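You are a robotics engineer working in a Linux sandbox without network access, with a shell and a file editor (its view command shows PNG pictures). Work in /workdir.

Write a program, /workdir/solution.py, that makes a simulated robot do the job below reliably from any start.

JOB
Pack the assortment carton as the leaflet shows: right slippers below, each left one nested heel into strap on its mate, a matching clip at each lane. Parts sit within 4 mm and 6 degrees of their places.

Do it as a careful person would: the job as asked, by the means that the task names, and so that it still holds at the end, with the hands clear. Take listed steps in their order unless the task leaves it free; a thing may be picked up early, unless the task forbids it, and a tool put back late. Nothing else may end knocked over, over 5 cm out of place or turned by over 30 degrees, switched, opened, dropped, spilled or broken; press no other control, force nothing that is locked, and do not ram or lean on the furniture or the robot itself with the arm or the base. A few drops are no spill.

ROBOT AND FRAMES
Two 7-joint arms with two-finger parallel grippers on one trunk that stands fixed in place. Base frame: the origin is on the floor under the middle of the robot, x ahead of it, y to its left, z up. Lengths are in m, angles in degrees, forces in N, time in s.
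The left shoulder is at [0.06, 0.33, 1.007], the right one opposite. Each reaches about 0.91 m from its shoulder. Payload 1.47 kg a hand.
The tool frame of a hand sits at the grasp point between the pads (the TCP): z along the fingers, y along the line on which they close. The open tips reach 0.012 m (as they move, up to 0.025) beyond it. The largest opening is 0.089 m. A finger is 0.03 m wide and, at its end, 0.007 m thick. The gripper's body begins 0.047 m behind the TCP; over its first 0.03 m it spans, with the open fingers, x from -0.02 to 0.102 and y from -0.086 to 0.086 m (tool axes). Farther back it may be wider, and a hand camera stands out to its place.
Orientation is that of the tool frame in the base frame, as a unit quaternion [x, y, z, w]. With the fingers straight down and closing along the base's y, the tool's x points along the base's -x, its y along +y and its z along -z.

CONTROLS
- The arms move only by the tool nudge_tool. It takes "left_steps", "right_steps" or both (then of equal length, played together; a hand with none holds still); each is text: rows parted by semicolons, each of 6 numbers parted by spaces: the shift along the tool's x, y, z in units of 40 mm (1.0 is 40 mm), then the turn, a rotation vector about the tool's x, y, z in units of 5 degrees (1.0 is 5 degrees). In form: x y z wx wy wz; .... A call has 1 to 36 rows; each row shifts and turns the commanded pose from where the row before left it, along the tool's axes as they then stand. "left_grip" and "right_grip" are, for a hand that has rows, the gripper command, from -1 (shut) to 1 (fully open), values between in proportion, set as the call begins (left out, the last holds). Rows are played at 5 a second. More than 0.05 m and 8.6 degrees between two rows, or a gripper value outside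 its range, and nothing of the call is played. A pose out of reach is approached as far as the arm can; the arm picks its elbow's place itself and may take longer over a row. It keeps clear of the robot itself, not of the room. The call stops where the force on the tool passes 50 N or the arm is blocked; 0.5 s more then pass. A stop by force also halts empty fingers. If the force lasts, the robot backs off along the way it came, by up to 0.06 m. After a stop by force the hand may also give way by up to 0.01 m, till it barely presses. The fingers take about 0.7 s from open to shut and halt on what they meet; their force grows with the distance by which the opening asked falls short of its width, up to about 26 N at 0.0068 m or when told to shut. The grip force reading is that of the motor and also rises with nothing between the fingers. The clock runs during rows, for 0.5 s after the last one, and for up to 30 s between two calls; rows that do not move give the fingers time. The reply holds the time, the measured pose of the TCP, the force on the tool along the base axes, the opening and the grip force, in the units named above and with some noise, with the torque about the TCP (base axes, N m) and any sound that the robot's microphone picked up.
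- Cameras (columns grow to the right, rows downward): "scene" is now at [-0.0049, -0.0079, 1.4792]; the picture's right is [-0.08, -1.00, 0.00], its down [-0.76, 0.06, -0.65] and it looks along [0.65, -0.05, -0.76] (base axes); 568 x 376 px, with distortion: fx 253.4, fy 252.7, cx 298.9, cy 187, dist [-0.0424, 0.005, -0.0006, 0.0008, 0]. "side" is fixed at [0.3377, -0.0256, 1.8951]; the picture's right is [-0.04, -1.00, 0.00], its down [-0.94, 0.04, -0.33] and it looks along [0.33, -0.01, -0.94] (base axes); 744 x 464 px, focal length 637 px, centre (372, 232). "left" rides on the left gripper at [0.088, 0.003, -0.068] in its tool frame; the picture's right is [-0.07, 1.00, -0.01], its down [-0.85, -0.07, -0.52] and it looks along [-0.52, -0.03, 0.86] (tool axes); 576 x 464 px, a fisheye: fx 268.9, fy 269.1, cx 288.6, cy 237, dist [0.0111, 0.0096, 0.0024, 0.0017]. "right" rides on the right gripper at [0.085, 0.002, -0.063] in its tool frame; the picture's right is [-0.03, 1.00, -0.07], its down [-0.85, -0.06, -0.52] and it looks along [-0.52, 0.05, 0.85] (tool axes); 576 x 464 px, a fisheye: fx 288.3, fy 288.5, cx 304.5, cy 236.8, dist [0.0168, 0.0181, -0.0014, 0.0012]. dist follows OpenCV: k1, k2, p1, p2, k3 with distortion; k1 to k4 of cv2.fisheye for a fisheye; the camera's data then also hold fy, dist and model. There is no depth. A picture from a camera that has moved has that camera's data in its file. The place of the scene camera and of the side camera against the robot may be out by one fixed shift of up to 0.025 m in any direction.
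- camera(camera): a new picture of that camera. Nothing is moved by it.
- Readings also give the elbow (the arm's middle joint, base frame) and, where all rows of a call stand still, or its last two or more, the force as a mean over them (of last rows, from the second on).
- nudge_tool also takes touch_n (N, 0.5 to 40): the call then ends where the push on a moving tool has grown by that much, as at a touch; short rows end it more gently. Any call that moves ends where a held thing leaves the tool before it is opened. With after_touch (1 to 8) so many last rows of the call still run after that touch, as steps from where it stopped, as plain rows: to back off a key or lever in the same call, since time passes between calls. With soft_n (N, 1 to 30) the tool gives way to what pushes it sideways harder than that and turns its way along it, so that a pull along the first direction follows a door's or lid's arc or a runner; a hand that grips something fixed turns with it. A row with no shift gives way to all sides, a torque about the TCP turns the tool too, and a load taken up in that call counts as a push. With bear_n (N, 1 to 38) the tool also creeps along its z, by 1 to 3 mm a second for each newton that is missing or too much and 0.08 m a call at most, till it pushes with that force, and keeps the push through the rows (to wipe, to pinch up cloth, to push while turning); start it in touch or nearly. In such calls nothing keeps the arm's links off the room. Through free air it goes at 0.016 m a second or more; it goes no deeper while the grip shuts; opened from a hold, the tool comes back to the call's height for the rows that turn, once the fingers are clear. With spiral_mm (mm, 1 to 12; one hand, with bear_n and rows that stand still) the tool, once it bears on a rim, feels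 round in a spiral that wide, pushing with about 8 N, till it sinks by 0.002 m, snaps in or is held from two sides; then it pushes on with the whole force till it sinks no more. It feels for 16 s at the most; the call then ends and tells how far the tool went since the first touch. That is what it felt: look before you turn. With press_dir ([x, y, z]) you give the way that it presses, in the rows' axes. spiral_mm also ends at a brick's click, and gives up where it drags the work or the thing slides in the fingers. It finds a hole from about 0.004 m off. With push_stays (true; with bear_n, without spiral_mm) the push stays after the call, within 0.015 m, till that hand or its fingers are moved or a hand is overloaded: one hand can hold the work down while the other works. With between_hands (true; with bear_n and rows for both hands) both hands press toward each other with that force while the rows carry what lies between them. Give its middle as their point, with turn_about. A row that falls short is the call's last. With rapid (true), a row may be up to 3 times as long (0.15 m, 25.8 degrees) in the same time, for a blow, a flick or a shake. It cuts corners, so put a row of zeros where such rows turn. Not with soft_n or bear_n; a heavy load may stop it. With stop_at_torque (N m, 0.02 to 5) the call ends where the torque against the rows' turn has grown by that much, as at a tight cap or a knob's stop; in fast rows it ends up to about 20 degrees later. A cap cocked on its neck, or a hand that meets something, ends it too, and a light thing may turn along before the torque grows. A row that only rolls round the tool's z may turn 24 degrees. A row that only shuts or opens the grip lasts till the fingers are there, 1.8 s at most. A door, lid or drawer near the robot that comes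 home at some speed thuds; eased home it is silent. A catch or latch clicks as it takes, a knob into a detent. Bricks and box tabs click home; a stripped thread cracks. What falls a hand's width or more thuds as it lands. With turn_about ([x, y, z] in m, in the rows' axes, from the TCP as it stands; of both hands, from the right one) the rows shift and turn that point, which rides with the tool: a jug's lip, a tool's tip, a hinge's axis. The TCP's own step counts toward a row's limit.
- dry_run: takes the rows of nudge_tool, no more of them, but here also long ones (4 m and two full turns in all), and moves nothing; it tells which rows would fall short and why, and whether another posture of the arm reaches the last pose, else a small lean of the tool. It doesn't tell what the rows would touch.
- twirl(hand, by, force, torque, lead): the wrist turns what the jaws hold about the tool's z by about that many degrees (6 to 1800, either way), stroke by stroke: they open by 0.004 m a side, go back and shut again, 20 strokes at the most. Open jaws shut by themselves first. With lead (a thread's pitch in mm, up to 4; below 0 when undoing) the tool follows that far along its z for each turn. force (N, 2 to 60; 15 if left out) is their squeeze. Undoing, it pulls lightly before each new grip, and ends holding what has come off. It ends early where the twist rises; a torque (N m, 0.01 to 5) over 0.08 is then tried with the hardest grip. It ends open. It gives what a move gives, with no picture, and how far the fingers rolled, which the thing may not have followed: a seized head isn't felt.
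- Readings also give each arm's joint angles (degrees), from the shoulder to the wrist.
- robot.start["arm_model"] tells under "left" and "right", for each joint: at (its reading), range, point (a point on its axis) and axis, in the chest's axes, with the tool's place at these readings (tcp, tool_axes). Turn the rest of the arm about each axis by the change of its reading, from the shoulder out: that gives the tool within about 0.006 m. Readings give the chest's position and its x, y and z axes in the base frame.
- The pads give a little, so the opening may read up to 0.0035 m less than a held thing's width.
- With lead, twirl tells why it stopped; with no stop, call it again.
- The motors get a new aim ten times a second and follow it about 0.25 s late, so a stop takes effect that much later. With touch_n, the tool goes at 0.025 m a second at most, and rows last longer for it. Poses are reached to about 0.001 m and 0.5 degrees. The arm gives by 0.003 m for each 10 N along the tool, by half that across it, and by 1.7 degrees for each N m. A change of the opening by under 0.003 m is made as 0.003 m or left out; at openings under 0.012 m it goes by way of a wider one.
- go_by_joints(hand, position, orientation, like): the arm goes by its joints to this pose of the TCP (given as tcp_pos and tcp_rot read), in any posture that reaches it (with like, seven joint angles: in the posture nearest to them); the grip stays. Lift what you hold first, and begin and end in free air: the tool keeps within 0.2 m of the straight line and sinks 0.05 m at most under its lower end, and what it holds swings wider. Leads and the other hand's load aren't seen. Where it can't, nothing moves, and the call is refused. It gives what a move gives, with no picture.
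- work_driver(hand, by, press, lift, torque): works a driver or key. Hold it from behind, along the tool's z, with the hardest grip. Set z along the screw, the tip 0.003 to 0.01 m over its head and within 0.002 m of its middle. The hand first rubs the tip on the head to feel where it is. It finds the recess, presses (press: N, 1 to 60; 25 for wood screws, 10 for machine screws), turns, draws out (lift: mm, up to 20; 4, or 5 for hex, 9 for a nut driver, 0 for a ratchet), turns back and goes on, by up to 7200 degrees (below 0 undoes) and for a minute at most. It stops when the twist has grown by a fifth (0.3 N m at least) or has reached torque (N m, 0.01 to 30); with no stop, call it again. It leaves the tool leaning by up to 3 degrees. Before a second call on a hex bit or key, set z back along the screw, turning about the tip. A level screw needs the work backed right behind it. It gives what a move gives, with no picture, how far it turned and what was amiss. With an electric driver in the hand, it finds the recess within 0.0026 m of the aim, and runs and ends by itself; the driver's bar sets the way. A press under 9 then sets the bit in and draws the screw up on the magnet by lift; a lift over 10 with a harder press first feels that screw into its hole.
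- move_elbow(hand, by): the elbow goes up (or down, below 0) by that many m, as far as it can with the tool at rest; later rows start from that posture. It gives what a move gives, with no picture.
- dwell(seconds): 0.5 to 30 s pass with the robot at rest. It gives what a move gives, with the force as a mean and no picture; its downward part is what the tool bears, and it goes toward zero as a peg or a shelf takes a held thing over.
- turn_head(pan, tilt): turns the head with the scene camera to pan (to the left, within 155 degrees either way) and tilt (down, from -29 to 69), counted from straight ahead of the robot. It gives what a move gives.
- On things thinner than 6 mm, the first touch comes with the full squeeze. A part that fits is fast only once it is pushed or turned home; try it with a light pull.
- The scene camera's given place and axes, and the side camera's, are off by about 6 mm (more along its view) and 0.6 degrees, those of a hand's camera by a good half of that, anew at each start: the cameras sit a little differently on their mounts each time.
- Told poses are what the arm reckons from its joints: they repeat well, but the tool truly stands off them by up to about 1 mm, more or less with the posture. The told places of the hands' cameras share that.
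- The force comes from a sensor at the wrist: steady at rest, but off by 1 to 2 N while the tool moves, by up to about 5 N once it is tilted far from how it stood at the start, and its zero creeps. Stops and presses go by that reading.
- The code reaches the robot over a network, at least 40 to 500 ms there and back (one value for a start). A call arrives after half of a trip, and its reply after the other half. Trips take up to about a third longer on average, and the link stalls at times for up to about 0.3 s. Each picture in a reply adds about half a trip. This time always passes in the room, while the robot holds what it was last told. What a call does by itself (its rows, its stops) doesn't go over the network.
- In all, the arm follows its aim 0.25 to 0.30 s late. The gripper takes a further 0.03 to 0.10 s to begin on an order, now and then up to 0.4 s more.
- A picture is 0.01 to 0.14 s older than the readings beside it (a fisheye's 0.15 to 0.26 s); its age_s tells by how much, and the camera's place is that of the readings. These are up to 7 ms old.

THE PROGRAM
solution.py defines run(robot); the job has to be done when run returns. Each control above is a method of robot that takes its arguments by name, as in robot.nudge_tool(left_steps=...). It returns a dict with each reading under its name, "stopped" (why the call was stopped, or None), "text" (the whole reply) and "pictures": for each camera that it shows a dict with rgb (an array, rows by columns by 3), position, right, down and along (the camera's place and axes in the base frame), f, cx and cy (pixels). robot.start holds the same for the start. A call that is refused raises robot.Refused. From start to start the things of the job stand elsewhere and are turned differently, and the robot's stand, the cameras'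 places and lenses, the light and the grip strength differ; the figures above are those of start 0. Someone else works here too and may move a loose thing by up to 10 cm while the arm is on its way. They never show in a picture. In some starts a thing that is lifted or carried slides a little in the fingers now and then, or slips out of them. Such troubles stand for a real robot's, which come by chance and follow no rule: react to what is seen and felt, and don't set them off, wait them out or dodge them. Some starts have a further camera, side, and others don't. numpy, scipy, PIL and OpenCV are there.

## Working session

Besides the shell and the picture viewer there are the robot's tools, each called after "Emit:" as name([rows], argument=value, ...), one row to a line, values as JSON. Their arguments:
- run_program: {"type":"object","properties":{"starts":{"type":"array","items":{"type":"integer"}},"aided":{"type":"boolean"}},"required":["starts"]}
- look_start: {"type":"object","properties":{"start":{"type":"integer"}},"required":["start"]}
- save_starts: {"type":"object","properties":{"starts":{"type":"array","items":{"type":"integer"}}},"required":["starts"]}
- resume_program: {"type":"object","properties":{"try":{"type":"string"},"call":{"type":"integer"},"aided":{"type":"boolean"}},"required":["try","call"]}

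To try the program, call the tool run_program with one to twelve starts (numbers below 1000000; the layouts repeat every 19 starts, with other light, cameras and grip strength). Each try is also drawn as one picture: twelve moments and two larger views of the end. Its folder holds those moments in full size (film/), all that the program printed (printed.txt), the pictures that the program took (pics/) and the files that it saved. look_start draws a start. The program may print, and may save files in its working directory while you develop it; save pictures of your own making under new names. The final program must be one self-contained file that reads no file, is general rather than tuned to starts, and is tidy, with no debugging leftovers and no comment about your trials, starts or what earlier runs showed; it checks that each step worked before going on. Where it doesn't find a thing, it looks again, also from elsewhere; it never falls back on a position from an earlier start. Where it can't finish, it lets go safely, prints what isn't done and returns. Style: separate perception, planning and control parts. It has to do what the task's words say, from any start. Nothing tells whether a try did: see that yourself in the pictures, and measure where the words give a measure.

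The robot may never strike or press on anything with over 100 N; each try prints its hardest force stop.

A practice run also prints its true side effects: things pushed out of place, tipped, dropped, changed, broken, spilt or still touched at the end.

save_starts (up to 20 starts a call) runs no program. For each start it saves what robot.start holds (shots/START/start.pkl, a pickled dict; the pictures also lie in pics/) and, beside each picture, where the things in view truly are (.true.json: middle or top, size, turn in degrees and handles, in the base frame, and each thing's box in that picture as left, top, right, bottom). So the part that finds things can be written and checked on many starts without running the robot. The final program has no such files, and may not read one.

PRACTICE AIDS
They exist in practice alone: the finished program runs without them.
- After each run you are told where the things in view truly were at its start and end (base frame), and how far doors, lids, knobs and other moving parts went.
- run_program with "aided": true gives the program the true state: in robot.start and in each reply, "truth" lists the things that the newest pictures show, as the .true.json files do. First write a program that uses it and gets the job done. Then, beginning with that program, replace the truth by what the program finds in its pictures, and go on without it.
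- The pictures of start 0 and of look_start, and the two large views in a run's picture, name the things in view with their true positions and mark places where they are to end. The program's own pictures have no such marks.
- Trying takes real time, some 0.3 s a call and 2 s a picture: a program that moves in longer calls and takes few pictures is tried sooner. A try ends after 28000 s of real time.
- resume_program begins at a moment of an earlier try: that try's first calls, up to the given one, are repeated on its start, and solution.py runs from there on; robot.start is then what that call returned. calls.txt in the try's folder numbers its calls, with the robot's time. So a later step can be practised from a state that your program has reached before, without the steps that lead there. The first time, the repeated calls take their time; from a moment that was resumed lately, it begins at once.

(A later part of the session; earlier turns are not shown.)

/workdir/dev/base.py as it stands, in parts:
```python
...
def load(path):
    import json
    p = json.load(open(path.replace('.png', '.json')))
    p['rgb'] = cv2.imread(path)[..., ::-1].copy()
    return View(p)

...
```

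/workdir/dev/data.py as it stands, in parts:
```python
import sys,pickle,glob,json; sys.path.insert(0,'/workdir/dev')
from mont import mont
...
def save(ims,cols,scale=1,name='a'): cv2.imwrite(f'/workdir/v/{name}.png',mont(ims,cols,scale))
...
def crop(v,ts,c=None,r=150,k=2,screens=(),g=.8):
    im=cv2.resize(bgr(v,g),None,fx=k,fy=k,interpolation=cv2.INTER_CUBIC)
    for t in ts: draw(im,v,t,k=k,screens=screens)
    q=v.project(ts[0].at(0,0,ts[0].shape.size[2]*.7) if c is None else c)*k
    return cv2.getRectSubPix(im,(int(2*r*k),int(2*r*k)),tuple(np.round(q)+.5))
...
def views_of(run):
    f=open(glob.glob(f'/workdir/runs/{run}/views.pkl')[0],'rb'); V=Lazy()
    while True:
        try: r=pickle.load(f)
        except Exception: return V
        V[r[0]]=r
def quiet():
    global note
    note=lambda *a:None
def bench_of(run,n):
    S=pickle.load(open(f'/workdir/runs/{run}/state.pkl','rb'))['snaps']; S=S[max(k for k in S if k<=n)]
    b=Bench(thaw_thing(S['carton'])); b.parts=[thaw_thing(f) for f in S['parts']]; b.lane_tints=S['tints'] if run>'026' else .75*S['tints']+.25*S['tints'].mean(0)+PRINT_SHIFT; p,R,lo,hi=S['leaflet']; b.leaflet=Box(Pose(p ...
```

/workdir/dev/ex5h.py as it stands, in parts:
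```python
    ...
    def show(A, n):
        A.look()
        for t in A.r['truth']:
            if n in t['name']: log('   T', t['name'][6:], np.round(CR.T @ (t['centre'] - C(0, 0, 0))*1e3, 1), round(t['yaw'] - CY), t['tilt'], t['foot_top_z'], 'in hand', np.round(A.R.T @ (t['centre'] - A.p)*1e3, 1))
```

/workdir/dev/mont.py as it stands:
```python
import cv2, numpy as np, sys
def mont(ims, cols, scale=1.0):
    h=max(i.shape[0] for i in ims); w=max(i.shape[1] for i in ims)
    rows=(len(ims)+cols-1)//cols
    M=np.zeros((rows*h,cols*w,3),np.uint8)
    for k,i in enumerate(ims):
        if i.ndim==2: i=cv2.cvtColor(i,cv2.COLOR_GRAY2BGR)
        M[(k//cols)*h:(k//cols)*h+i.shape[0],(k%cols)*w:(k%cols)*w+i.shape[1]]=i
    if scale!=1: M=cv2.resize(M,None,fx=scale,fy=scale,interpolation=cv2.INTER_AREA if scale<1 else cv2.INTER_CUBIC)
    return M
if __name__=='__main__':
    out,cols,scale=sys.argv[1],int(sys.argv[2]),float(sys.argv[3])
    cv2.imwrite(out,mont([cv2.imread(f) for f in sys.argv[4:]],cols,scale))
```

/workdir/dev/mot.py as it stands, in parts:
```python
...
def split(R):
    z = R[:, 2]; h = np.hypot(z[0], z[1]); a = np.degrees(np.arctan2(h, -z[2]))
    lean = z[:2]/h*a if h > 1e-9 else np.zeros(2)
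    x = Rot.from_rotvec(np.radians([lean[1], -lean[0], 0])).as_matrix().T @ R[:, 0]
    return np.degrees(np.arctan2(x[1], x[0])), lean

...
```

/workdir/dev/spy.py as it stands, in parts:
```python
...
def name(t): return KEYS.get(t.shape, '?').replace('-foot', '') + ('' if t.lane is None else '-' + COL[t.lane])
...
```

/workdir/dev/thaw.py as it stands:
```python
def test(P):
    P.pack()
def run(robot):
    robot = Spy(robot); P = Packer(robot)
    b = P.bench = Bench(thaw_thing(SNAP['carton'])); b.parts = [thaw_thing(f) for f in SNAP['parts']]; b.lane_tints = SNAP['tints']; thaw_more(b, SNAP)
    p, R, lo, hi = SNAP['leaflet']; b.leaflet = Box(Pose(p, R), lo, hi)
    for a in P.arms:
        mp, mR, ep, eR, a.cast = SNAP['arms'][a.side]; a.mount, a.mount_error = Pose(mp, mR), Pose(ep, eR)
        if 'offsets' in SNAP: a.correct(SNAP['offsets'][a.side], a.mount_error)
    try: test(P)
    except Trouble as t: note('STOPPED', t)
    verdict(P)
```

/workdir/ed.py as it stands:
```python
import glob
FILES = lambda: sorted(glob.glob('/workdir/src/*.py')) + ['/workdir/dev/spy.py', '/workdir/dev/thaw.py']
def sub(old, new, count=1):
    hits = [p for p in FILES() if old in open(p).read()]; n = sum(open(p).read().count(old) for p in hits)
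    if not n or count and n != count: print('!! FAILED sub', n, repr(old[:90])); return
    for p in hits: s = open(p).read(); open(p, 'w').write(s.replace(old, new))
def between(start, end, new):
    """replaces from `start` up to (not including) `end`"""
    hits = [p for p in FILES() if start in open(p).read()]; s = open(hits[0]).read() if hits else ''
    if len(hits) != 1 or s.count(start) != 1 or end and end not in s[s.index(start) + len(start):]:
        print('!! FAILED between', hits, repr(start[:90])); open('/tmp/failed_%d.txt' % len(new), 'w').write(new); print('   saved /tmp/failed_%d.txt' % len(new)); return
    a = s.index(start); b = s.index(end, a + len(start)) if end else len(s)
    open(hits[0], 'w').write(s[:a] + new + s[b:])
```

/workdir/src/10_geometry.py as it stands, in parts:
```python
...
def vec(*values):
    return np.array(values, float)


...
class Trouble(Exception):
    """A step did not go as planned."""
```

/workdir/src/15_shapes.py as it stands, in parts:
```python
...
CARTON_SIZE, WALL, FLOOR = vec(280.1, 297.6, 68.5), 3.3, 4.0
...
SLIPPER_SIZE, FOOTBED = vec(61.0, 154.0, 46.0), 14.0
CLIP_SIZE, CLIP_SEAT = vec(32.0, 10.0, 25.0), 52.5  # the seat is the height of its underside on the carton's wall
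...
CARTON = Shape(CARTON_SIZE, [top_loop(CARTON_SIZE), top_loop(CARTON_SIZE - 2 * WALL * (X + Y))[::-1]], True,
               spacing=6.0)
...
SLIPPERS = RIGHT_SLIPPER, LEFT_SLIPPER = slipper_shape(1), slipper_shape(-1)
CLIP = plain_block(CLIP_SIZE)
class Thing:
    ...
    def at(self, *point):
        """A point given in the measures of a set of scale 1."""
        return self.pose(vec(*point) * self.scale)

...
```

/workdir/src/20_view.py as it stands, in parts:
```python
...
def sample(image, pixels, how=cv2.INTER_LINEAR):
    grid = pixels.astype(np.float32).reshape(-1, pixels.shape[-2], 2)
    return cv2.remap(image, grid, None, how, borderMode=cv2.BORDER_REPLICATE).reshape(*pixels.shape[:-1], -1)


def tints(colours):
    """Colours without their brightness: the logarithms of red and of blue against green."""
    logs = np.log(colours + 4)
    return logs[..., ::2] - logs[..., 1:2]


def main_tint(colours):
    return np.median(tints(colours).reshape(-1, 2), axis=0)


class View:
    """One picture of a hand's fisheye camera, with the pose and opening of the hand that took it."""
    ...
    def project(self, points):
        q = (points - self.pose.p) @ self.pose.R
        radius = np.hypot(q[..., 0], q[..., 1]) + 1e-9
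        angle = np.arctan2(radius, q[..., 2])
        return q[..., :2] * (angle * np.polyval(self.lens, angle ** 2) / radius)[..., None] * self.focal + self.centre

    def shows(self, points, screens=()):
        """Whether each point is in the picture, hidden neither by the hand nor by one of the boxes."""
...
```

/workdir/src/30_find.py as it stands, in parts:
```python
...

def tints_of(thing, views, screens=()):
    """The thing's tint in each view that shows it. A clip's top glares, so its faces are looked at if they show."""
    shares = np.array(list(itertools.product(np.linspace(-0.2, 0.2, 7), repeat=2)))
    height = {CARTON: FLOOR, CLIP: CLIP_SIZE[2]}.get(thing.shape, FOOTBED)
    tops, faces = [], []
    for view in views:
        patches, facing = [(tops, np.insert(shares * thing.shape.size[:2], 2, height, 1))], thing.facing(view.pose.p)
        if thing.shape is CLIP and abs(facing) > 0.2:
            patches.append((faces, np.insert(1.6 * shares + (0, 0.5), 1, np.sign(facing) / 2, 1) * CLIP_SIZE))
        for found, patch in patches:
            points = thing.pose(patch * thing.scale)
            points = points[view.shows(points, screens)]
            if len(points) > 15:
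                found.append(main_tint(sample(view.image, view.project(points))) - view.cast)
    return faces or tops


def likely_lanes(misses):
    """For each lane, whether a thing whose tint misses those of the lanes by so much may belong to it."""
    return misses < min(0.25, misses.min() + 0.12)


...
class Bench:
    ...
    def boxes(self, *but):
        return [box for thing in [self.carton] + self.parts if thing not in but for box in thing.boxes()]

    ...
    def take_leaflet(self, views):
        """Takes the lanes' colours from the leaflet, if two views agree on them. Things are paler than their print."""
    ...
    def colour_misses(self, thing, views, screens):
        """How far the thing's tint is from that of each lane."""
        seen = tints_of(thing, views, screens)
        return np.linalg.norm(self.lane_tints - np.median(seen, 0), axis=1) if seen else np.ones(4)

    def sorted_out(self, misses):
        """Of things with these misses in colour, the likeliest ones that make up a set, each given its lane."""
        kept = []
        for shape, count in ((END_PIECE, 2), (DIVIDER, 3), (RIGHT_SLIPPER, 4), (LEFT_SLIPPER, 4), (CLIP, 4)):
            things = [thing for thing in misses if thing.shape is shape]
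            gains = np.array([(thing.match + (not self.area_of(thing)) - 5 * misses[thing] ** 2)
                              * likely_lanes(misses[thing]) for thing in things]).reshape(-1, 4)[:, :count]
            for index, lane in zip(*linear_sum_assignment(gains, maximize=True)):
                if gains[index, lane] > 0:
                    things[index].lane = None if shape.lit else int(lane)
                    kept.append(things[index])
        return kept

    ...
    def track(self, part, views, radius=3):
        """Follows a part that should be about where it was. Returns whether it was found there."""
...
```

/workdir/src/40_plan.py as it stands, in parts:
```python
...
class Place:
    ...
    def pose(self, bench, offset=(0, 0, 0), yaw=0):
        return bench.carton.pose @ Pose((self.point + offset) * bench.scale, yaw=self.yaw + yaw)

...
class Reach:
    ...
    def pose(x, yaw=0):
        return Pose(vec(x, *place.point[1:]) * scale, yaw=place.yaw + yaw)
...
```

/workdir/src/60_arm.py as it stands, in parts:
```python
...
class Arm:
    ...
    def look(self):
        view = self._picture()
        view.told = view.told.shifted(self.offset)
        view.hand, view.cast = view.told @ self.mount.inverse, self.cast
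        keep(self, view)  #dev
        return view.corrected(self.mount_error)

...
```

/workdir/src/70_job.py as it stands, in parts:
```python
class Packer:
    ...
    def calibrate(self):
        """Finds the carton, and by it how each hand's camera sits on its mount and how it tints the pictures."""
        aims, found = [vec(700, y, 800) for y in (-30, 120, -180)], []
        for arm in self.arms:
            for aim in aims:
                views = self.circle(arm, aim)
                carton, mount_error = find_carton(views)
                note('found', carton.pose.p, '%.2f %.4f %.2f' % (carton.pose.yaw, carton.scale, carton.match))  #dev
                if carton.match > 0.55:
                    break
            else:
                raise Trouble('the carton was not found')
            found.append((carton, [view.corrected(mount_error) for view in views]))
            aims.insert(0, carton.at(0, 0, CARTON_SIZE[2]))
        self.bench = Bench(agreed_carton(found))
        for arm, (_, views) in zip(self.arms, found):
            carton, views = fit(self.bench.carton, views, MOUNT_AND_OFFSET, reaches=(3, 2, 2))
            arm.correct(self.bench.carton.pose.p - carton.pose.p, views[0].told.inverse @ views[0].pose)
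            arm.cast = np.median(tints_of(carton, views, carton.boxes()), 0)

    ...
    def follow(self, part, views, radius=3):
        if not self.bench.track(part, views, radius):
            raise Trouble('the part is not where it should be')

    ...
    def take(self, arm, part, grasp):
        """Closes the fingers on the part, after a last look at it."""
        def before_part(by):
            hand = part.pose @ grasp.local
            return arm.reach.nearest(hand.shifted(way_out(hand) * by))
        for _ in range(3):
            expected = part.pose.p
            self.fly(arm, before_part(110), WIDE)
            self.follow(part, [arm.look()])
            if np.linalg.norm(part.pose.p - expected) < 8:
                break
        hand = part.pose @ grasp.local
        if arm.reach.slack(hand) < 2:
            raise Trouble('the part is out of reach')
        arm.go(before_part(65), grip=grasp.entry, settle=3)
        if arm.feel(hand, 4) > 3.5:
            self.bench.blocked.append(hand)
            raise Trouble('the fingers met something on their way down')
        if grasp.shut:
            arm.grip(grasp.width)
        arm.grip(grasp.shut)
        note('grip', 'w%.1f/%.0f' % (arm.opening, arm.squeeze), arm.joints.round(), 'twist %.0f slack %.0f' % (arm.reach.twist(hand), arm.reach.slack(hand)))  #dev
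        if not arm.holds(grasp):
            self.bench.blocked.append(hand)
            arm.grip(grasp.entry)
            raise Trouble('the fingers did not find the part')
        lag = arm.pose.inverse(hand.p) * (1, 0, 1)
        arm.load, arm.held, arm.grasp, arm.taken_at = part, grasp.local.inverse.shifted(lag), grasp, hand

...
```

```bash
cd /workdir; python - <<'E'
import sys; sys.path.insert(0,'/workdir')
from ed import *
between('def tints_of(thing','def likely_lanes','''def tint_of(thing, views, screens=()):
    """The thing's tint, or None if no view shows it. A clip's top glares, so its faces are looked at if they show."""
    span = 0.2 if thing.shape is CLIP else vec(0.3, 0.42)
    shares = span * np.array(list(itertools.product(np.linspace(-1, 1, 15), repeat=2)))
    height = {CARTON: FLOOR, CLIP: CLIP_SIZE[2]}.get(thing.shape, FOOTBED)
    tops, faces = [], []
    for view in views:
        patches, facing = [(tops, np.insert(shares * thing.shape.size[:2], 2, height, 1))], thing.facing(view.pose.p)
        if thing.shape is CLIP and abs(facing) > 0.2:
            patches.append((faces, np.insert(1.6 * shares + (0, 0.5), 1, np.sign(facing) / 2, 1) * CLIP_SIZE))
        for found, patch in patches:
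            points = thing.pose(patch * thing.scale)
            shown = view.shows(points, screens)
            if shown.mean() > 0.3:
                found.append(sample(view.image, view.project(points[shown])))
    return main_tint(np.concatenate(faces or tops)) - views[0].cast if faces or tops else None


''')
sub('''def main_tint(colours):
    return np.median(tints(colours).reshape(-1, 2), axis=0)
''','''def main_tint(colours):
    """The median tint of those colours that are not overexposed, or else of the darkest ones."""
    peaks = colours.max(-1)
    return np.median(tints(colours[peaks <= max(243, np.percentile(peaks, 3))]), axis=0)
''')
sub('''        seen = tints_of(thing, views, screens)
        return np.linalg.norm(self.lane_tints - np.median(seen, 0), axis=1) if seen else np.ones(4)
''','''        tint = tint_of(thing, views, screens)
        return np.ones(4) if tint is None else np.linalg.norm(self.lane_tints - tint, axis=1)
''')
sub("np.median(tints_of(carton, views, carton.boxes()), 0)","tint_of(carton, views, carton.boxes())")
E
grep -n "tints_of" src/* dev/*.py | head -5
cat > dev/t27.py <<'E'
from data import *
import re
quiet(); OUT=pickle.load(open('/workdir/dev/cols.pkl','rb'))
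R=[]; last=None; K=[]
for run,area,kk,ts in OUT:
    if run!=last:
        V=views_of(run); b=bench_of(run,70); last=run; ks=sorted(V); casts={}
        for a,k6 in ((-1,ks[:6]),(1,ks[6:12])): casts[a]=tint_of(b.carton,[V[k] for k in k6],b.carton.boxes())
        vs=[V[k] for k in ks[12:14]]; focal=vs[0].focal[0]
        for v in vs: v.cast=casts[-1]
        old=b.lane_tints
        if not b.take_leaflet(vs): print(run,'no leaflet')
        if abs(b.lane_tints-old).max()>.03: print(run,'tints changed',(b.lane_tints-old).round(2).tolist())
        L=open(f'/workdir/runs/{run}/log.txt').read()
        for n,nm in re.findall(r'(\d+)\|\d+ track ((?:right|left|clip)-\w+) [^\n]*\n(?:[^\n]*felt[^\n]*\n)?\d+\|\d+ grip',L):
            v=V[int(n)]; v.cast=casts[-1 if v.focal[0]==focal else 1]; bb=bench_of(run,int(n)); bb.lane_tints=b.lane_tints
            for p in bb.parts:
                if name(p)==nm and p.pose.tilt<10 and bb.track(p,[v]):
                    m=bb.colour_misses(p,[v],bb.boxes(p)); K.append([run,nm+n,m[p.lane],np.delete(m,p.lane).min()-m[p.lane]])
    vs=[V[k] for k in kk]
    for v in vs: v.cast=casts[area]
    for t in map(thaw_thing,ts):
        scr=[x for p in [b.carton]+b.parts if p.shape is not t.shape and p.shape is not CLIP and np.linalg.norm(p.middle-t.middle)>15 for x in p.boxes()]
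        m=b.colour_misses(t,vs,scr); R.append([run,name(t),m[t.lane],np.delete(m,t.lane).min()-m[t.lane]])
for R in (R,K):
  for key in ('clip','t-'):
    S=[r for r in R if key in r[1]]; A=np.array([r[2:] for r in S]); print(key,len(S),'mean',A.mean(0).round(3).tolist())
    print('  margin',*[(r[0][:3]+r[0][9:],r[1],*np.round(r[2:],2).tolist()) for r in sorted(S,key=lambda r:r[3])[:6]])
    print('  miss',*[(r[0][:3]+r[0][9:],r[1],*np.round(r[2:],2).tolist()) for r in sorted(S,key=lambda r:-r[2])[:6]])
E
cd dev; time python t27.py
```

```text
dev/t15.py:22:            out.append((run,KEYS[p.shape],lane,b.lane_tints,tints_of(p,vs,b.boxes(p)),S))
dev/t25.py:11:        print(n,th.pose.p.round(),'%.2f'%th.match,np.round(tints_of(th,vs),2).tolist(),b.colour_misses(th,vs,()))
dev/t27.py:3:old=tints_of
dev/t4.py:6:        k=c[s]; a=tints_of(k,D[s,'cal']+D[s,'side'],k.boxes()); cast=np.median(a[:6],0); print(n,s[0],'carton',I(cast),I(a[6:]-cast),I(a[:6].std(0)),end=' ')
dev/t4.py:11:            f=Thing(CLIP if 'clip' in t['name'] else RIGHT_SLIPPER,Pose(np.r_[vec(*t['centre'][:2])*1e3,k.pose.p[2]],yaw=t['yaw']),k.scale); a=tints_of(f,D[s,'side'])
clip 191 mean [0.066, 0.192]
  margin ('031130', 'clip-green', 0.09, 0.06) ('03219', 'clip-white', 0.05, 0.09) ('030117', 'clip-white', 0.06, 0.09) ('032105', 'clip-white', 0.08, 0.09) ('03319', 'clip-white', 0.04, 0.1) ('031127', 'clip-green', 0.04, 0.1)
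  miss ('033135', 'clip-blue', 0.18, 0.29) ('030123', 'clip-pink', 0.17, 0.19) ('030122', 'clip-blue', 0.17, 0.25) ('026115', 'clip-blue', 0.17, 0.26) ('027115', 'clip-blue', 0.17, 0.26) ('026114', 'clip-blue', 0.16, 0.26)
t- 384 mean [0.06, 0.192]
  margin ('030122', 'right-white', 0.09, 0.08) ('031125', 'left-white', 0.07, 0.09) ('031128', 'right-white', 0.09, 0.09) ('031128', 'left-white', 0.09, 0.09) ('031130', 'left-pink', 0.05, 0.1) ('032105', 'left-white', 0.06, 0.1)
  miss ('03319', 'left-blue', 0.2, 0.25) ('03219', 'left-blue', 0.2, 0.25) ('031125', 'left-blue', 0.19, 0.19) ('030122', 'left-blue', 0.19, 0.23) ('0324', 'right-blue', 0.17, 0.23) ('031130', 'right-blue', 0.17, 0.27)
clip 120 mean [0.108, 0.011]
  margin ('0322', 'clip-blue564', 0.29, -0.22) ('0324', 'clip-blue825', 0.27, -0.21) ('033141', 'clip-pink614', 0.29, -0.21) ('033138', 'clip-blue538', 0.24, -0.19) ('033137', 'clip-blue527', 0.25, -0.19) ('0321', 'clip-pink722', 0.2, -0.18)
  miss ('0322', 'clip-blue564', 0.29, -0.22) ('033141', 'clip-pink614', 0.29, -0.21) ('0324', 'clip-blue825', 0.27, -0.21) ('033137', 'clip-blue527', 0.25, -0.19) ('033138', 'clip-blue538', 0.24, -0.19) ('033136', 'clip-blue540', 0.23, -0.13)
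t- 421 mean [0.06, 0.189]
  margin ('033140', 'right-green257', 0.42, -0.32) ('033140', 'right-green277', 0.37, -0.32) ('031128', 'right-white354', 0.11, 0.08) ('031128', 'left-white561', 0.09, 0.09) ('031125', 'left-white558', 0.08, 0.09) ('031128', 'left-white536', 0.09, 0.09)
  miss ('033140', 'right-green257', 0.42, -0.32) ('033140', 'right-green277', 0.37, -0.32) ('03319', 'left-blue422', 0.19, 0.25) ('031125', 'left-blue509', 0.18, 0.19) ('0324', 'right-blue303', 0.18, 0.23) ('031125', 'left-blue535', 0.17, 0.19)
real	1m21.308s
user	1m21.025s
sys	0m0.590s
```

```bash
cd /workdir; python - <<'E'
import sys; sys.path.insert(0,'/workdir')
from ed import *
sub("misses < min(0.25, misses.min() + 0.12)","misses < min(0.28, misses.min() + 0.12)")
sub('''            self.follow(part, [arm.look()])
            if np.linalg.norm(part.pose.p - expected) < 8:
                break
''','''            views = [arm.look()]
            self.follow(part, views)
            if np.linalg.norm(part.pose.p - expected) < 8:
                break
        if part.shape in SLIPPERS and self.bench.of_other_colour(part, views):
            raise Trouble('the slipper belongs to another lane')
''')
sub('''    def sorted_out(self, misses):''','''    def of_other_colour(self, part, views):
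        misses = self.colour_misses(part, views, self.boxes(part))
        return misses[part.lane] > misses.min() + 0.12

    def sorted_out(self, misses):''')
E
./seg 033_start138 500 900 170 | grep -v "felt\|carton 0\|unwound\|slot" | cut -c1-150 | head -130
```

```text
502|1080 grip w10.0/23 [7 37 -4 100 4 43 -21] twist 18 slack 141
505|1087 load clip-green w10.0/22 assumed T[-1.1 0.5 0 ] y0.3 t0 own t0
513|1104 track clip-green 0.87 [-0.2 -0.3 -0 ] t0 T[0.3 0.8 0.7] y0.7 t0
513|1104 at [0.3 -0.2 -0 ] -0.5
513|1104 == clip 3
513|1104 carry right put_clip lean 0 w10 gcost 0 cost 0 [-139 -37 53] -90 t0
515|1109 track clip-blue 0.84 [0.1 0.5 -0 ] t0 T[0.3 0.5 -0 ] y-0.3 t0
518|1117 grip w10.0/23 [23 28 -21 117 16 37 17] twist -28 slack 208
519|1121 STOP r15 LEFT w0.0 [-0.5 -0.2 -0.1] [22 17 -10 116 4 48 -40]
519|1121 EXTRA {'heard': 'thud'}
519|1121 TEXT heard: thud [22 17 -10 116 4 48 -40]
520|1122 TROUBLE the part has slipped out of the fingers
521|1124 == clip 3
527|1139 cands clip-blue
0.80 [-132 -233 12] t4 T[-1.1 0.1 0.6] y0.3 t0
0.79 [-46 -335 13] t0X T[-87.6 100.7 -0.1] y34.8 t0
0.75 [-132 -233 12] t176 T[-1.2 -0.1 -1 ] y0.4 t0
536|1171 cands clip-blue
0.74 [-132 -234 13] t0 T[-0.3 0.6 -0 ] y1.8 t0
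0.73 [-47 -334 13] t0X T[-88.2 99.3 -0.1] y35.3 t0
0.71 [-132 -234 13] t180 T[-0.2 -0.5 -0 ] y1.6 t0
536|1171 confirm clip-blue 0.74 [-132 -234 13] [0 -0 1] y35 T[-0.3 0.6 -0 ] y1.8 t0 [59 45 15 43]
536|1171 == clip 3
536|1171 carry right put_clip lean 0 w10 gcost 0 cost 0 [-139 -37 53] 90 t0
538|1185 track clip-blue 0.75 [0.4 0.4 -0 ] t0 T[-0.7 0.2 -0 ] y1.4 t0
541|1193 grip w10.0/23 [-11 28 22 119 -16 36 -14] twist 25 slack 212
543|1198 load clip-blue w10.0/23 assumed T[-0.8 0.8 -0.3] y0.5 t1 own t0
551|1214 track clip-blue 0.82 [-1.1 0 0 ] t0 T[0.3 1.1 0.6] y0.1 t0
551|1214 at [-0 -1.1 0 ] 0.2
551|1214 == clip 4
551|1214 carry right put_clip lean 0 w10 gcost 0 cost 0 [-139 -110 53] 90 t0
553|1219 track clip-white 0.83 [-0 0.3 -0 ] t0 -
556|1227 grip w10.0/22 [-8 39 9 97 -8 45 3] twist 2 slack 130
557|1231 STOP r16 LEFT w0.0 [-0.7 -0.2 0.2] [-9 22 26 111 -12 50 -52]
557|1231 EXTRA {'heard': 'thud'}
557|1231 TEXT heard: thud [-9 22 26 111 -12 50 -52]
558|1232 TROUBLE the part has slipped out of the fingers
559|1234 == clip 4
565|1250 cands clip-white
0.84 [-106 -202 6] t88 -
0.65 [-137 -155 1] t13X -
0.41 [-129 -65 65] t0 -
573|1281 cands clip-white
0.75 [-106 -202 5] t90 -
0.36 [-105 -207 8] t87 -
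0.35 [-158 -329 65] t0 -
573|1281 confirm clip-white 0.77 [-106 -202 5] [0 1 0] y55 - [16 20 33 5]
573|1281 == clip 4
576|1298 carry right lay_aside lean 30 w32 gcost 38 cost 78 [-40 -303 0] 177 t0
578|1305 track clip-white 0.76 [-0.1 0 -0.2] t90 -
581|1313 grip w32.4/23 [-1 51 8 77 12 77 34] twist -46 slack 73
584|1323 load clip-white w32.4/23 assumed - own t0
587|1331 == clip 4
594|1350 cands clip-white
0.71 [-39 -303 14] t0 -
0.71 [-39 -303 13] t0 -
0.68 [-40 -303 14] t180 -
602|1380 cands clip-white
0.66 [-39 -303 13] t3 -
0.66 [-39 -303 13] t3 -
0.64 [-39 -303 14] t179 -
602|1380 confirm clip-white 0.60 [-40 -303 13] [0 0 -1] y-180 - [18 21 29 3]
602|1380 == clip 4
605|1397 carry right lay_aside lean 30 w32 gcost 39 cost 199 [-41 -315 5] -3 t90
607|1408 track clip-white 0.72 [-0.3 1.1 0 ] t180 -
610|1416 grip w32.4/23 [-11 44 3 90 34 55 60] twist -91 slack 113
614|1428 load clip-white w32.4/23 assumed - own t90
617|1436 == clip 4
624|1455 cands clip-white
0.82 [-41 -302 5] t90 -
0.82 [-41 -302 5] t90 -
0.82 [-41 -302 6] t90 -
632|1485 cands clip-white
0.75 [-41 -302 5] t90 -
0.75 [-41 -302 5] t90 -
0.75 [-41 -302 5] t90 -
632|1485 confirm clip-white 0.75 [-41 -302 5] [0 1 -0] y179 - [15 23 31 5]
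632|1485 == clip 4
635|1502 carry right lay_aside lean 0 w32 gcost 10 cost 131 [-29 -303 5] -93 t90
637|1510 track clip-white 0.77 [0.2 0 0.4] t90 -
640|1518 grip w32.4/22 [4 40 -2 96 2 44 92] twist -93 slack 125
643|1525 load clip-white w32.4/23 assumed - own t90
646|1533 == clip 4
652|1547 cands clip-white
0.79 [-43 -300 5] t91 -
0.78 [-43 -300 5] t90 -
0.66 [-137 -151 4] t35X -
660|1577 cands clip-white
0.76 [-42 -301 5] t90 -
0.49 [53 -228 93] t109 -
0.46 [-182 -413 65] t0 -
660|1577 confirm clip-white 0.76 [-42 -301 5] [0 -1 -0] y90 - [15 22 31 5]
660|1577 == clip 4
663|1594 carry right lay_aside lean 0 w32 gcost 10 cost 169 [-40 -304 5] 177 t90
665|1600 track clip-white 0.71 [-0.1 -0 -0.3] t90 -
668|1608 grip w32.4/23 [-3 42 7 93 -6 46 7] twist -3 slack 117
671|1615 load clip-white w32.4/23 assumed - own t90
674|1624 == clip 4
680|1640 cands clip-white
0.83 [-41 -318 5] t90 -
0.83 [-40 -318 6] t87 -
0.82 [-40 -318 6] t93 -
688|1671 cands clip-white
0.74 [-40 -318 5] t90 -
0.74 [-40 -318 5] t90 -
0.74 [-40 -318 5] t90 -
688|1671 confirm clip-white 0.74 [-40 -318 5] [0 -1 -0] y180 - [15 23 31 5]
688|1671 == clip 4
691|1688 carry right lay_aside lean 60 w32 gcost 54 cost 61 [-40 -391 0] -3 t0
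693|1698 track clip-white 0.75 [0.6 -0 -1.1] t90 -
696|1707 grip w32.4/23 [-36 63 26 75 34 72 -128] twist 91 slack 70
700|1718 load clip-white w32.4/23 assumed - own t0
703|1726 == clip 4
709|1739 cands clip-white
0.80 [-41 -392 13] t2 -
0.80 [-41 -392 13] t2 -
0.76 [-40 -392 13] t176 -
718|1771 cands clip-white
0.78 [-40 -392 12] t0 -
0.78 [-40 -392 12] t1 -
0.75 [-40 -392 13] t180 -
718|1771 confirm clip-white 0.78 [-40 -392 13] [-0 0 1] y179 - [18 21 29 3]
718|1771 == clip 4
718|1771 carry right put_clip lean 0 w10 gcost 0 cost 0 [-139 -110 53] -90 t0
720|1784 track clip-white 0.82 [-0.3 -0.3 0 ] t0 -
723|1792 grip w10.0/23 [-14 42 10 92 -9 47 0] twist 5 slack 114
725|1798 load clip-white w10.0/23 assumed - own t0
737|1823 track clip-white 0.55 [2 -0.9 1.3] t4 -
737|1823 at [-1.8 -1.9 1.3] 0.1
737|1823 == clip 4
```

```bash
cd /workdir; ./seg 033_start138 560 1300 170 | grep  "slot\|confirm\|carry\|TROUBLE\|felt\| at \|STOP" | cut -c1-120 | head -64; cat > dev/t28.py <<'E'
from data import *
quiet()
run=sys.argv[1]; V=views_of(run); ims=[]
for n in map(int,sys.argv[3:]):
    b=bench_of(run,n); p=[p for p in b.parts if name(p)==sys.argv[2]][0]
    for k in [k for k in sorted(V) if k<=n][-4:]: ims.append(crop(V[k],[],p.middle,r=40,k=3,g=1))
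save(ims,4)
E
cd dev; python t28.py 033_start138 clip-white 573 602 718
```

```text
573|1281 slot 0.46
573|1281 confirm clip-white 0.77 [-106 -202 5] [0 1 0] y55 - [16 20 33 5]
576|1298 carry right lay_aside lean 30 w32 gcost 38 cost 78 [-40 -303 0] 177 t0
602|1380 slot -1.73
602|1380 confirm clip-white 0.60 [-40 -303 13] [0 0 -1] y-180 - [18 21 29 3]
605|1397 carry right lay_aside lean 30 w32 gcost 39 cost 199 [-41 -315 5] -3 t90
632|1485 slot 0.30
632|1485 confirm clip-white 0.75 [-41 -302 5] [0 1 -0] y179 - [15 23 31 5]
635|1502 carry right lay_aside lean 0 w32 gcost 10 cost 131 [-29 -303 5] -93 t90
660|1577 slot -0.43
660|1577 confirm clip-white 0.76 [-42 -301 5] [0 -1 -0] y90 - [15 22 31 5]
663|1594 carry right lay_aside lean 0 w32 gcost 10 cost 169 [-40 -304 5] 177 t90
688|1671 slot -0.21
688|1671 confirm clip-white 0.74 [-40 -318 5] [0 -1 -0] y180 - [15 23 31 5]
691|1688 carry right lay_aside lean 60 w32 gcost 54 cost 61 [-40 -391 0] -3 t0
718|1771 slot 1.53
718|1771 confirm clip-white 0.78 [-40 -392 13] [-0 0 1] y179 - [18 21 29 3]
718|1771 carry right put_clip lean 0 w10 gcost 0 cost 0 [-139 -110 53] -90 t0
728|1805 felt [0.6 1.3 -20.1] [0.2 0.1 0.3] 1 True
729|1806 felt [-1.3 -0.8 1.1] [0.2 0.1 -0.3] 0 False
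731|1812 felt [0.4 1 -10.6] [-0.2 -0.1 -0.2] 1 True
737|1823 at [-1.8 -1.9 1.3] 0.1
737|1823 carry right shift lean 0 w10 gcost 0 cost 0 [-139 -110 53] -90 t0
742|1837 felt [0.3 1.8 -12.6] [-0.4 -0.2 0.2] 1 True
742|1837 TROUBLE the fingers met something on their way down
757|1880 slot -0.12
757|1880 confirm clip-white 0.54 [-129 -112 65] [0 -0 -1] y91 - [13 23 40 12]
757|1880 slot 0.11
757|1880 confirm clip-white 0.54 [-129 -112 65] [0 -0 -1] y91 - [13 23 40 12]
778|1942 slot 0.20
778|1942 confirm clip-white 0.78 [-129 -111 62] [0 0 1] y92 - [14 22 39 11]
781|1958 carry left put_clip lean 0 w10 gcost 0 cost 126 [-139 -110 53] 90 t0
786|1972 felt [-0.3 -0.1 -10.1] [-0.2 0 0.1] 1 True
786|1972 TROUBLE the fingers met something on their way down
802|2018 slot -0.04
802|2018 confirm clip-white 0.53 [-129 -112 65] [-0 -0 -1] y91 - [13 23 40 12]
802|2018 slot 0.06
802|2018 confirm clip-white 0.53 [-129 -112 65] [-0 -0 -1] y91 - [13 23 40 12]
813|2053 slot 0.67
813|2053 confirm clip-white 0.39 [-48 -132 49] [0.3 -0.1 0.9] y-2 - [17 20 30 3]
842|2143 slot -0.35
842|2143 confirm clip-white 0.48 [-128 -112 65] [0 -0 -1] y91 - [14 21 36 8]
842|2143 slot 0.21
842|2143 confirm clip-white 0.48 [-128 -112 65] [0 -0 -1] y91 - [14 21 36 8]
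859|2199 slot 0.24
859|2199 confirm clip-white 0.54 [-128 -113 65] [-0 0 1] y93 - [14 22 40 11]
859|2199 slot 0.06
859|2199 confirm clip-white 0.52 [-128 -111 65] [-0 -0 -1] y93 - [14 22 40 11]
859|2199 slot -1.65
859|2199 confirm clip-white 0.37 [-61 -145 65] [0 -0 1] y4 - [31 38 65 36]
875|2258 slot -0.99
875|2258 confirm clip-white 0.38 [-139 113 81] [-0.1 -0.1 1 ] y99 - [6 41 48 25]
916|2387 slot -0.48
916|2387 confirm clip-white 0.34 [43 -138 65] [0 0 -1] y-5 - [19 29 52 24]
940|2474 slot 0.17
940|2474 confirm clip-white 0.54 [252 208 65] [-0.7 0.6 -0.2] y133 - [16 21 40 12]
948|2504 slot -2.39
948|2504 confirm clip-white 0.38 [-42 78 65] [0 -0 -1] y-1 - [33 52 74 46]
979|2611 slot 0.15
979|2611 confirm clip-white 0.33 [185 -651 16] [-1 -0 0] y9 - [20 21 26 5]
1000|2692 slot 0.30
1000|2692 confirm clip-white 0.38 [-197 645 65] [-0.9 -0.4 0.2] y126 - [19 17 33 4]
1000|2692 slot 0.30
1000|2692 confirm clip-white 0.39 [-197 645 66] [0.9 0.4 0.2] y-53 - [19 17 33 4]
```

View /workdir/v/a.png

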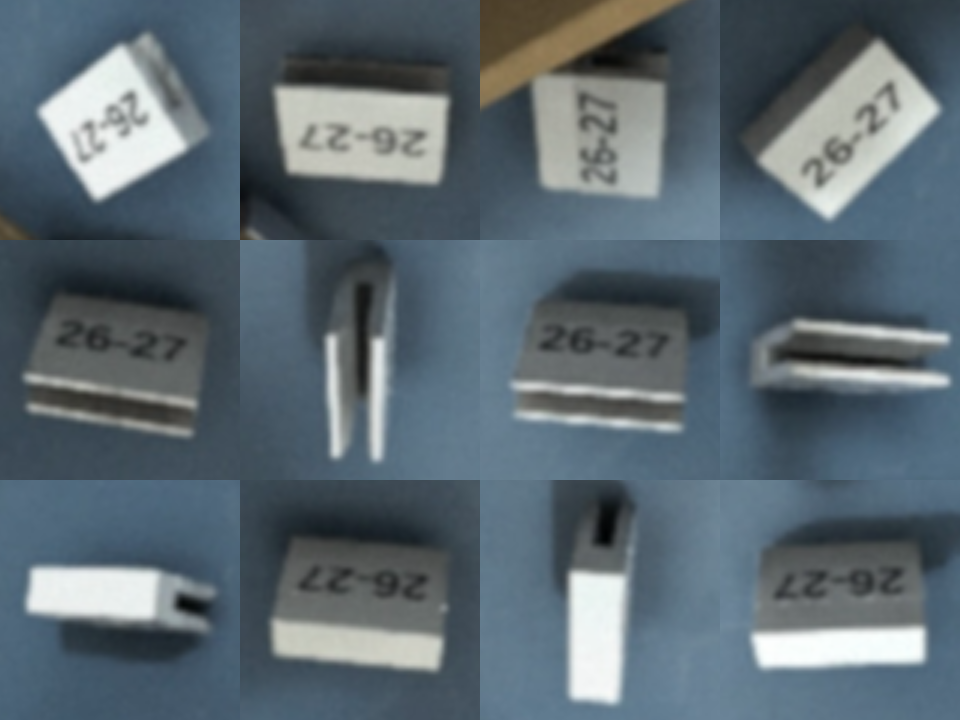

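```bash
cd /workdir; ./seg 033_start138 718 790 170 | grep -v "slot" | cut -c1-120 | head -34; ./seg 033_start138 543 551 170 | head; cat > dev/t29.py <<'E'
from data import *
quiet()
run=sys.argv[1]; V=views_of(run); ims=[]; c=vec(*map(float,sys.argv[2].split(',')))
for n in map(int,sys.argv[3:]):
    b=bench_of(run,n); k=max(k for k in V if k<=n); im=crop(V[k],[],b.carton.at(*c),r=60,k=2,g=.8); cv2.putText(im,str(k),(5,20),0,0.6,(0,255,255),2); ims.append(im)
save(ims,4)
E
cd dev; python t29.py 033_start138 -134,-111,65 725 735 737 740 751 753 755 757 772 774 776 778
```

```text
718|1771 cands clip-white
0.78 [-40 -392 12] t0 -
0.78 [-40 -392 12] t1 -
0.75 [-40 -392 13] t180 -
718|1771 confirm clip-white 0.78 [-40 -392 13] [-0 0 1] y179 - [18 21 29 3]
718|1771 == clip 4
718|1771 carry right put_clip lean 0 w10 gcost 0 cost 0 [-139 -110 53] -90 t0
720|1784 track clip-white 0.82 [-0.3 -0.3 0 ] t0 -
723|1792 grip w10.0/23 [-14 42 10 92 -9 47 0] twist 5 slack 114
725|1798 load clip-white w10.0/23 assumed - own t0
728|1805 felt [0.6 1.3 -20.1] [0.2 0.1 0.3] 1 True
729|1806 felt [-1.3 -0.8 1.1] [0.2 0.1 -0.3] 0 False
731|1812 felt [0.4 1 -10.6] [-0.2 -0.1 -0.2] 1 True
737|1823 track clip-white 0.55 [2 -0.9 1.3] t4 -
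737|1823 at [-1.8 -1.9 1.3] 0.1
737|1823 == clip 4
737|1823 carry right shift lean 0 w10 gcost 0 cost 0 [-139 -110 53] -90 t0
739|1829 track clip-white 0.59 [-0.8 -3.1 -0.2] t4 -
742|1837 felt [0.3 1.8 -12.6] [-0.4 -0.2 0.2] 1 True
742|1837 TROUBLE the fingers met something on their way down
743|1838 == clip 4
749|1853 cands clip-white
0.77 [-139 -38 65] t0X -
0.72 [-130 -112 63] t4 -
0.67 [-130 -113 60] t82X -
757|1880 cands clip-white
0.76 [-138 -38 65] t0X -
0.71 [-129 -112 63] t4 -
0.67 [-129 -111 62] t179 -
757|1880 confirm clip-white 0.54 [-129 -112 65] [0 -0 -1] y91 - [13 23 40 12]
757|1880 confirm clip-white 0.54 [-129 -112 65] [0 -0 -1] y91 - [13 23 40 12]
766|1910 cands clip-white
0.86 [-138 -38 65] t0X -
0.80 [-128 -111 63] t0 -
543|1198 load clip-blue w10.0/23 assumed T[-0.8 0.8 -0.3] y0.5 t1 own t0
545|1204 felt [0.2 0.5 -2.5] [-0.2 0.2 -0.4] 0 False
551|1214 track clip-blue 0.82 [-1.1 0 0 ] t0 T[0.3 1.1 0.6] y0.1 t0
551|1214 at [-0 -1.1 0 ] 0.2
551|1214 == clip 4
551|1214 carry right put_clip lean 0 w10 gcost 0 cost 0 [-139 -110 53] 90 t0
```

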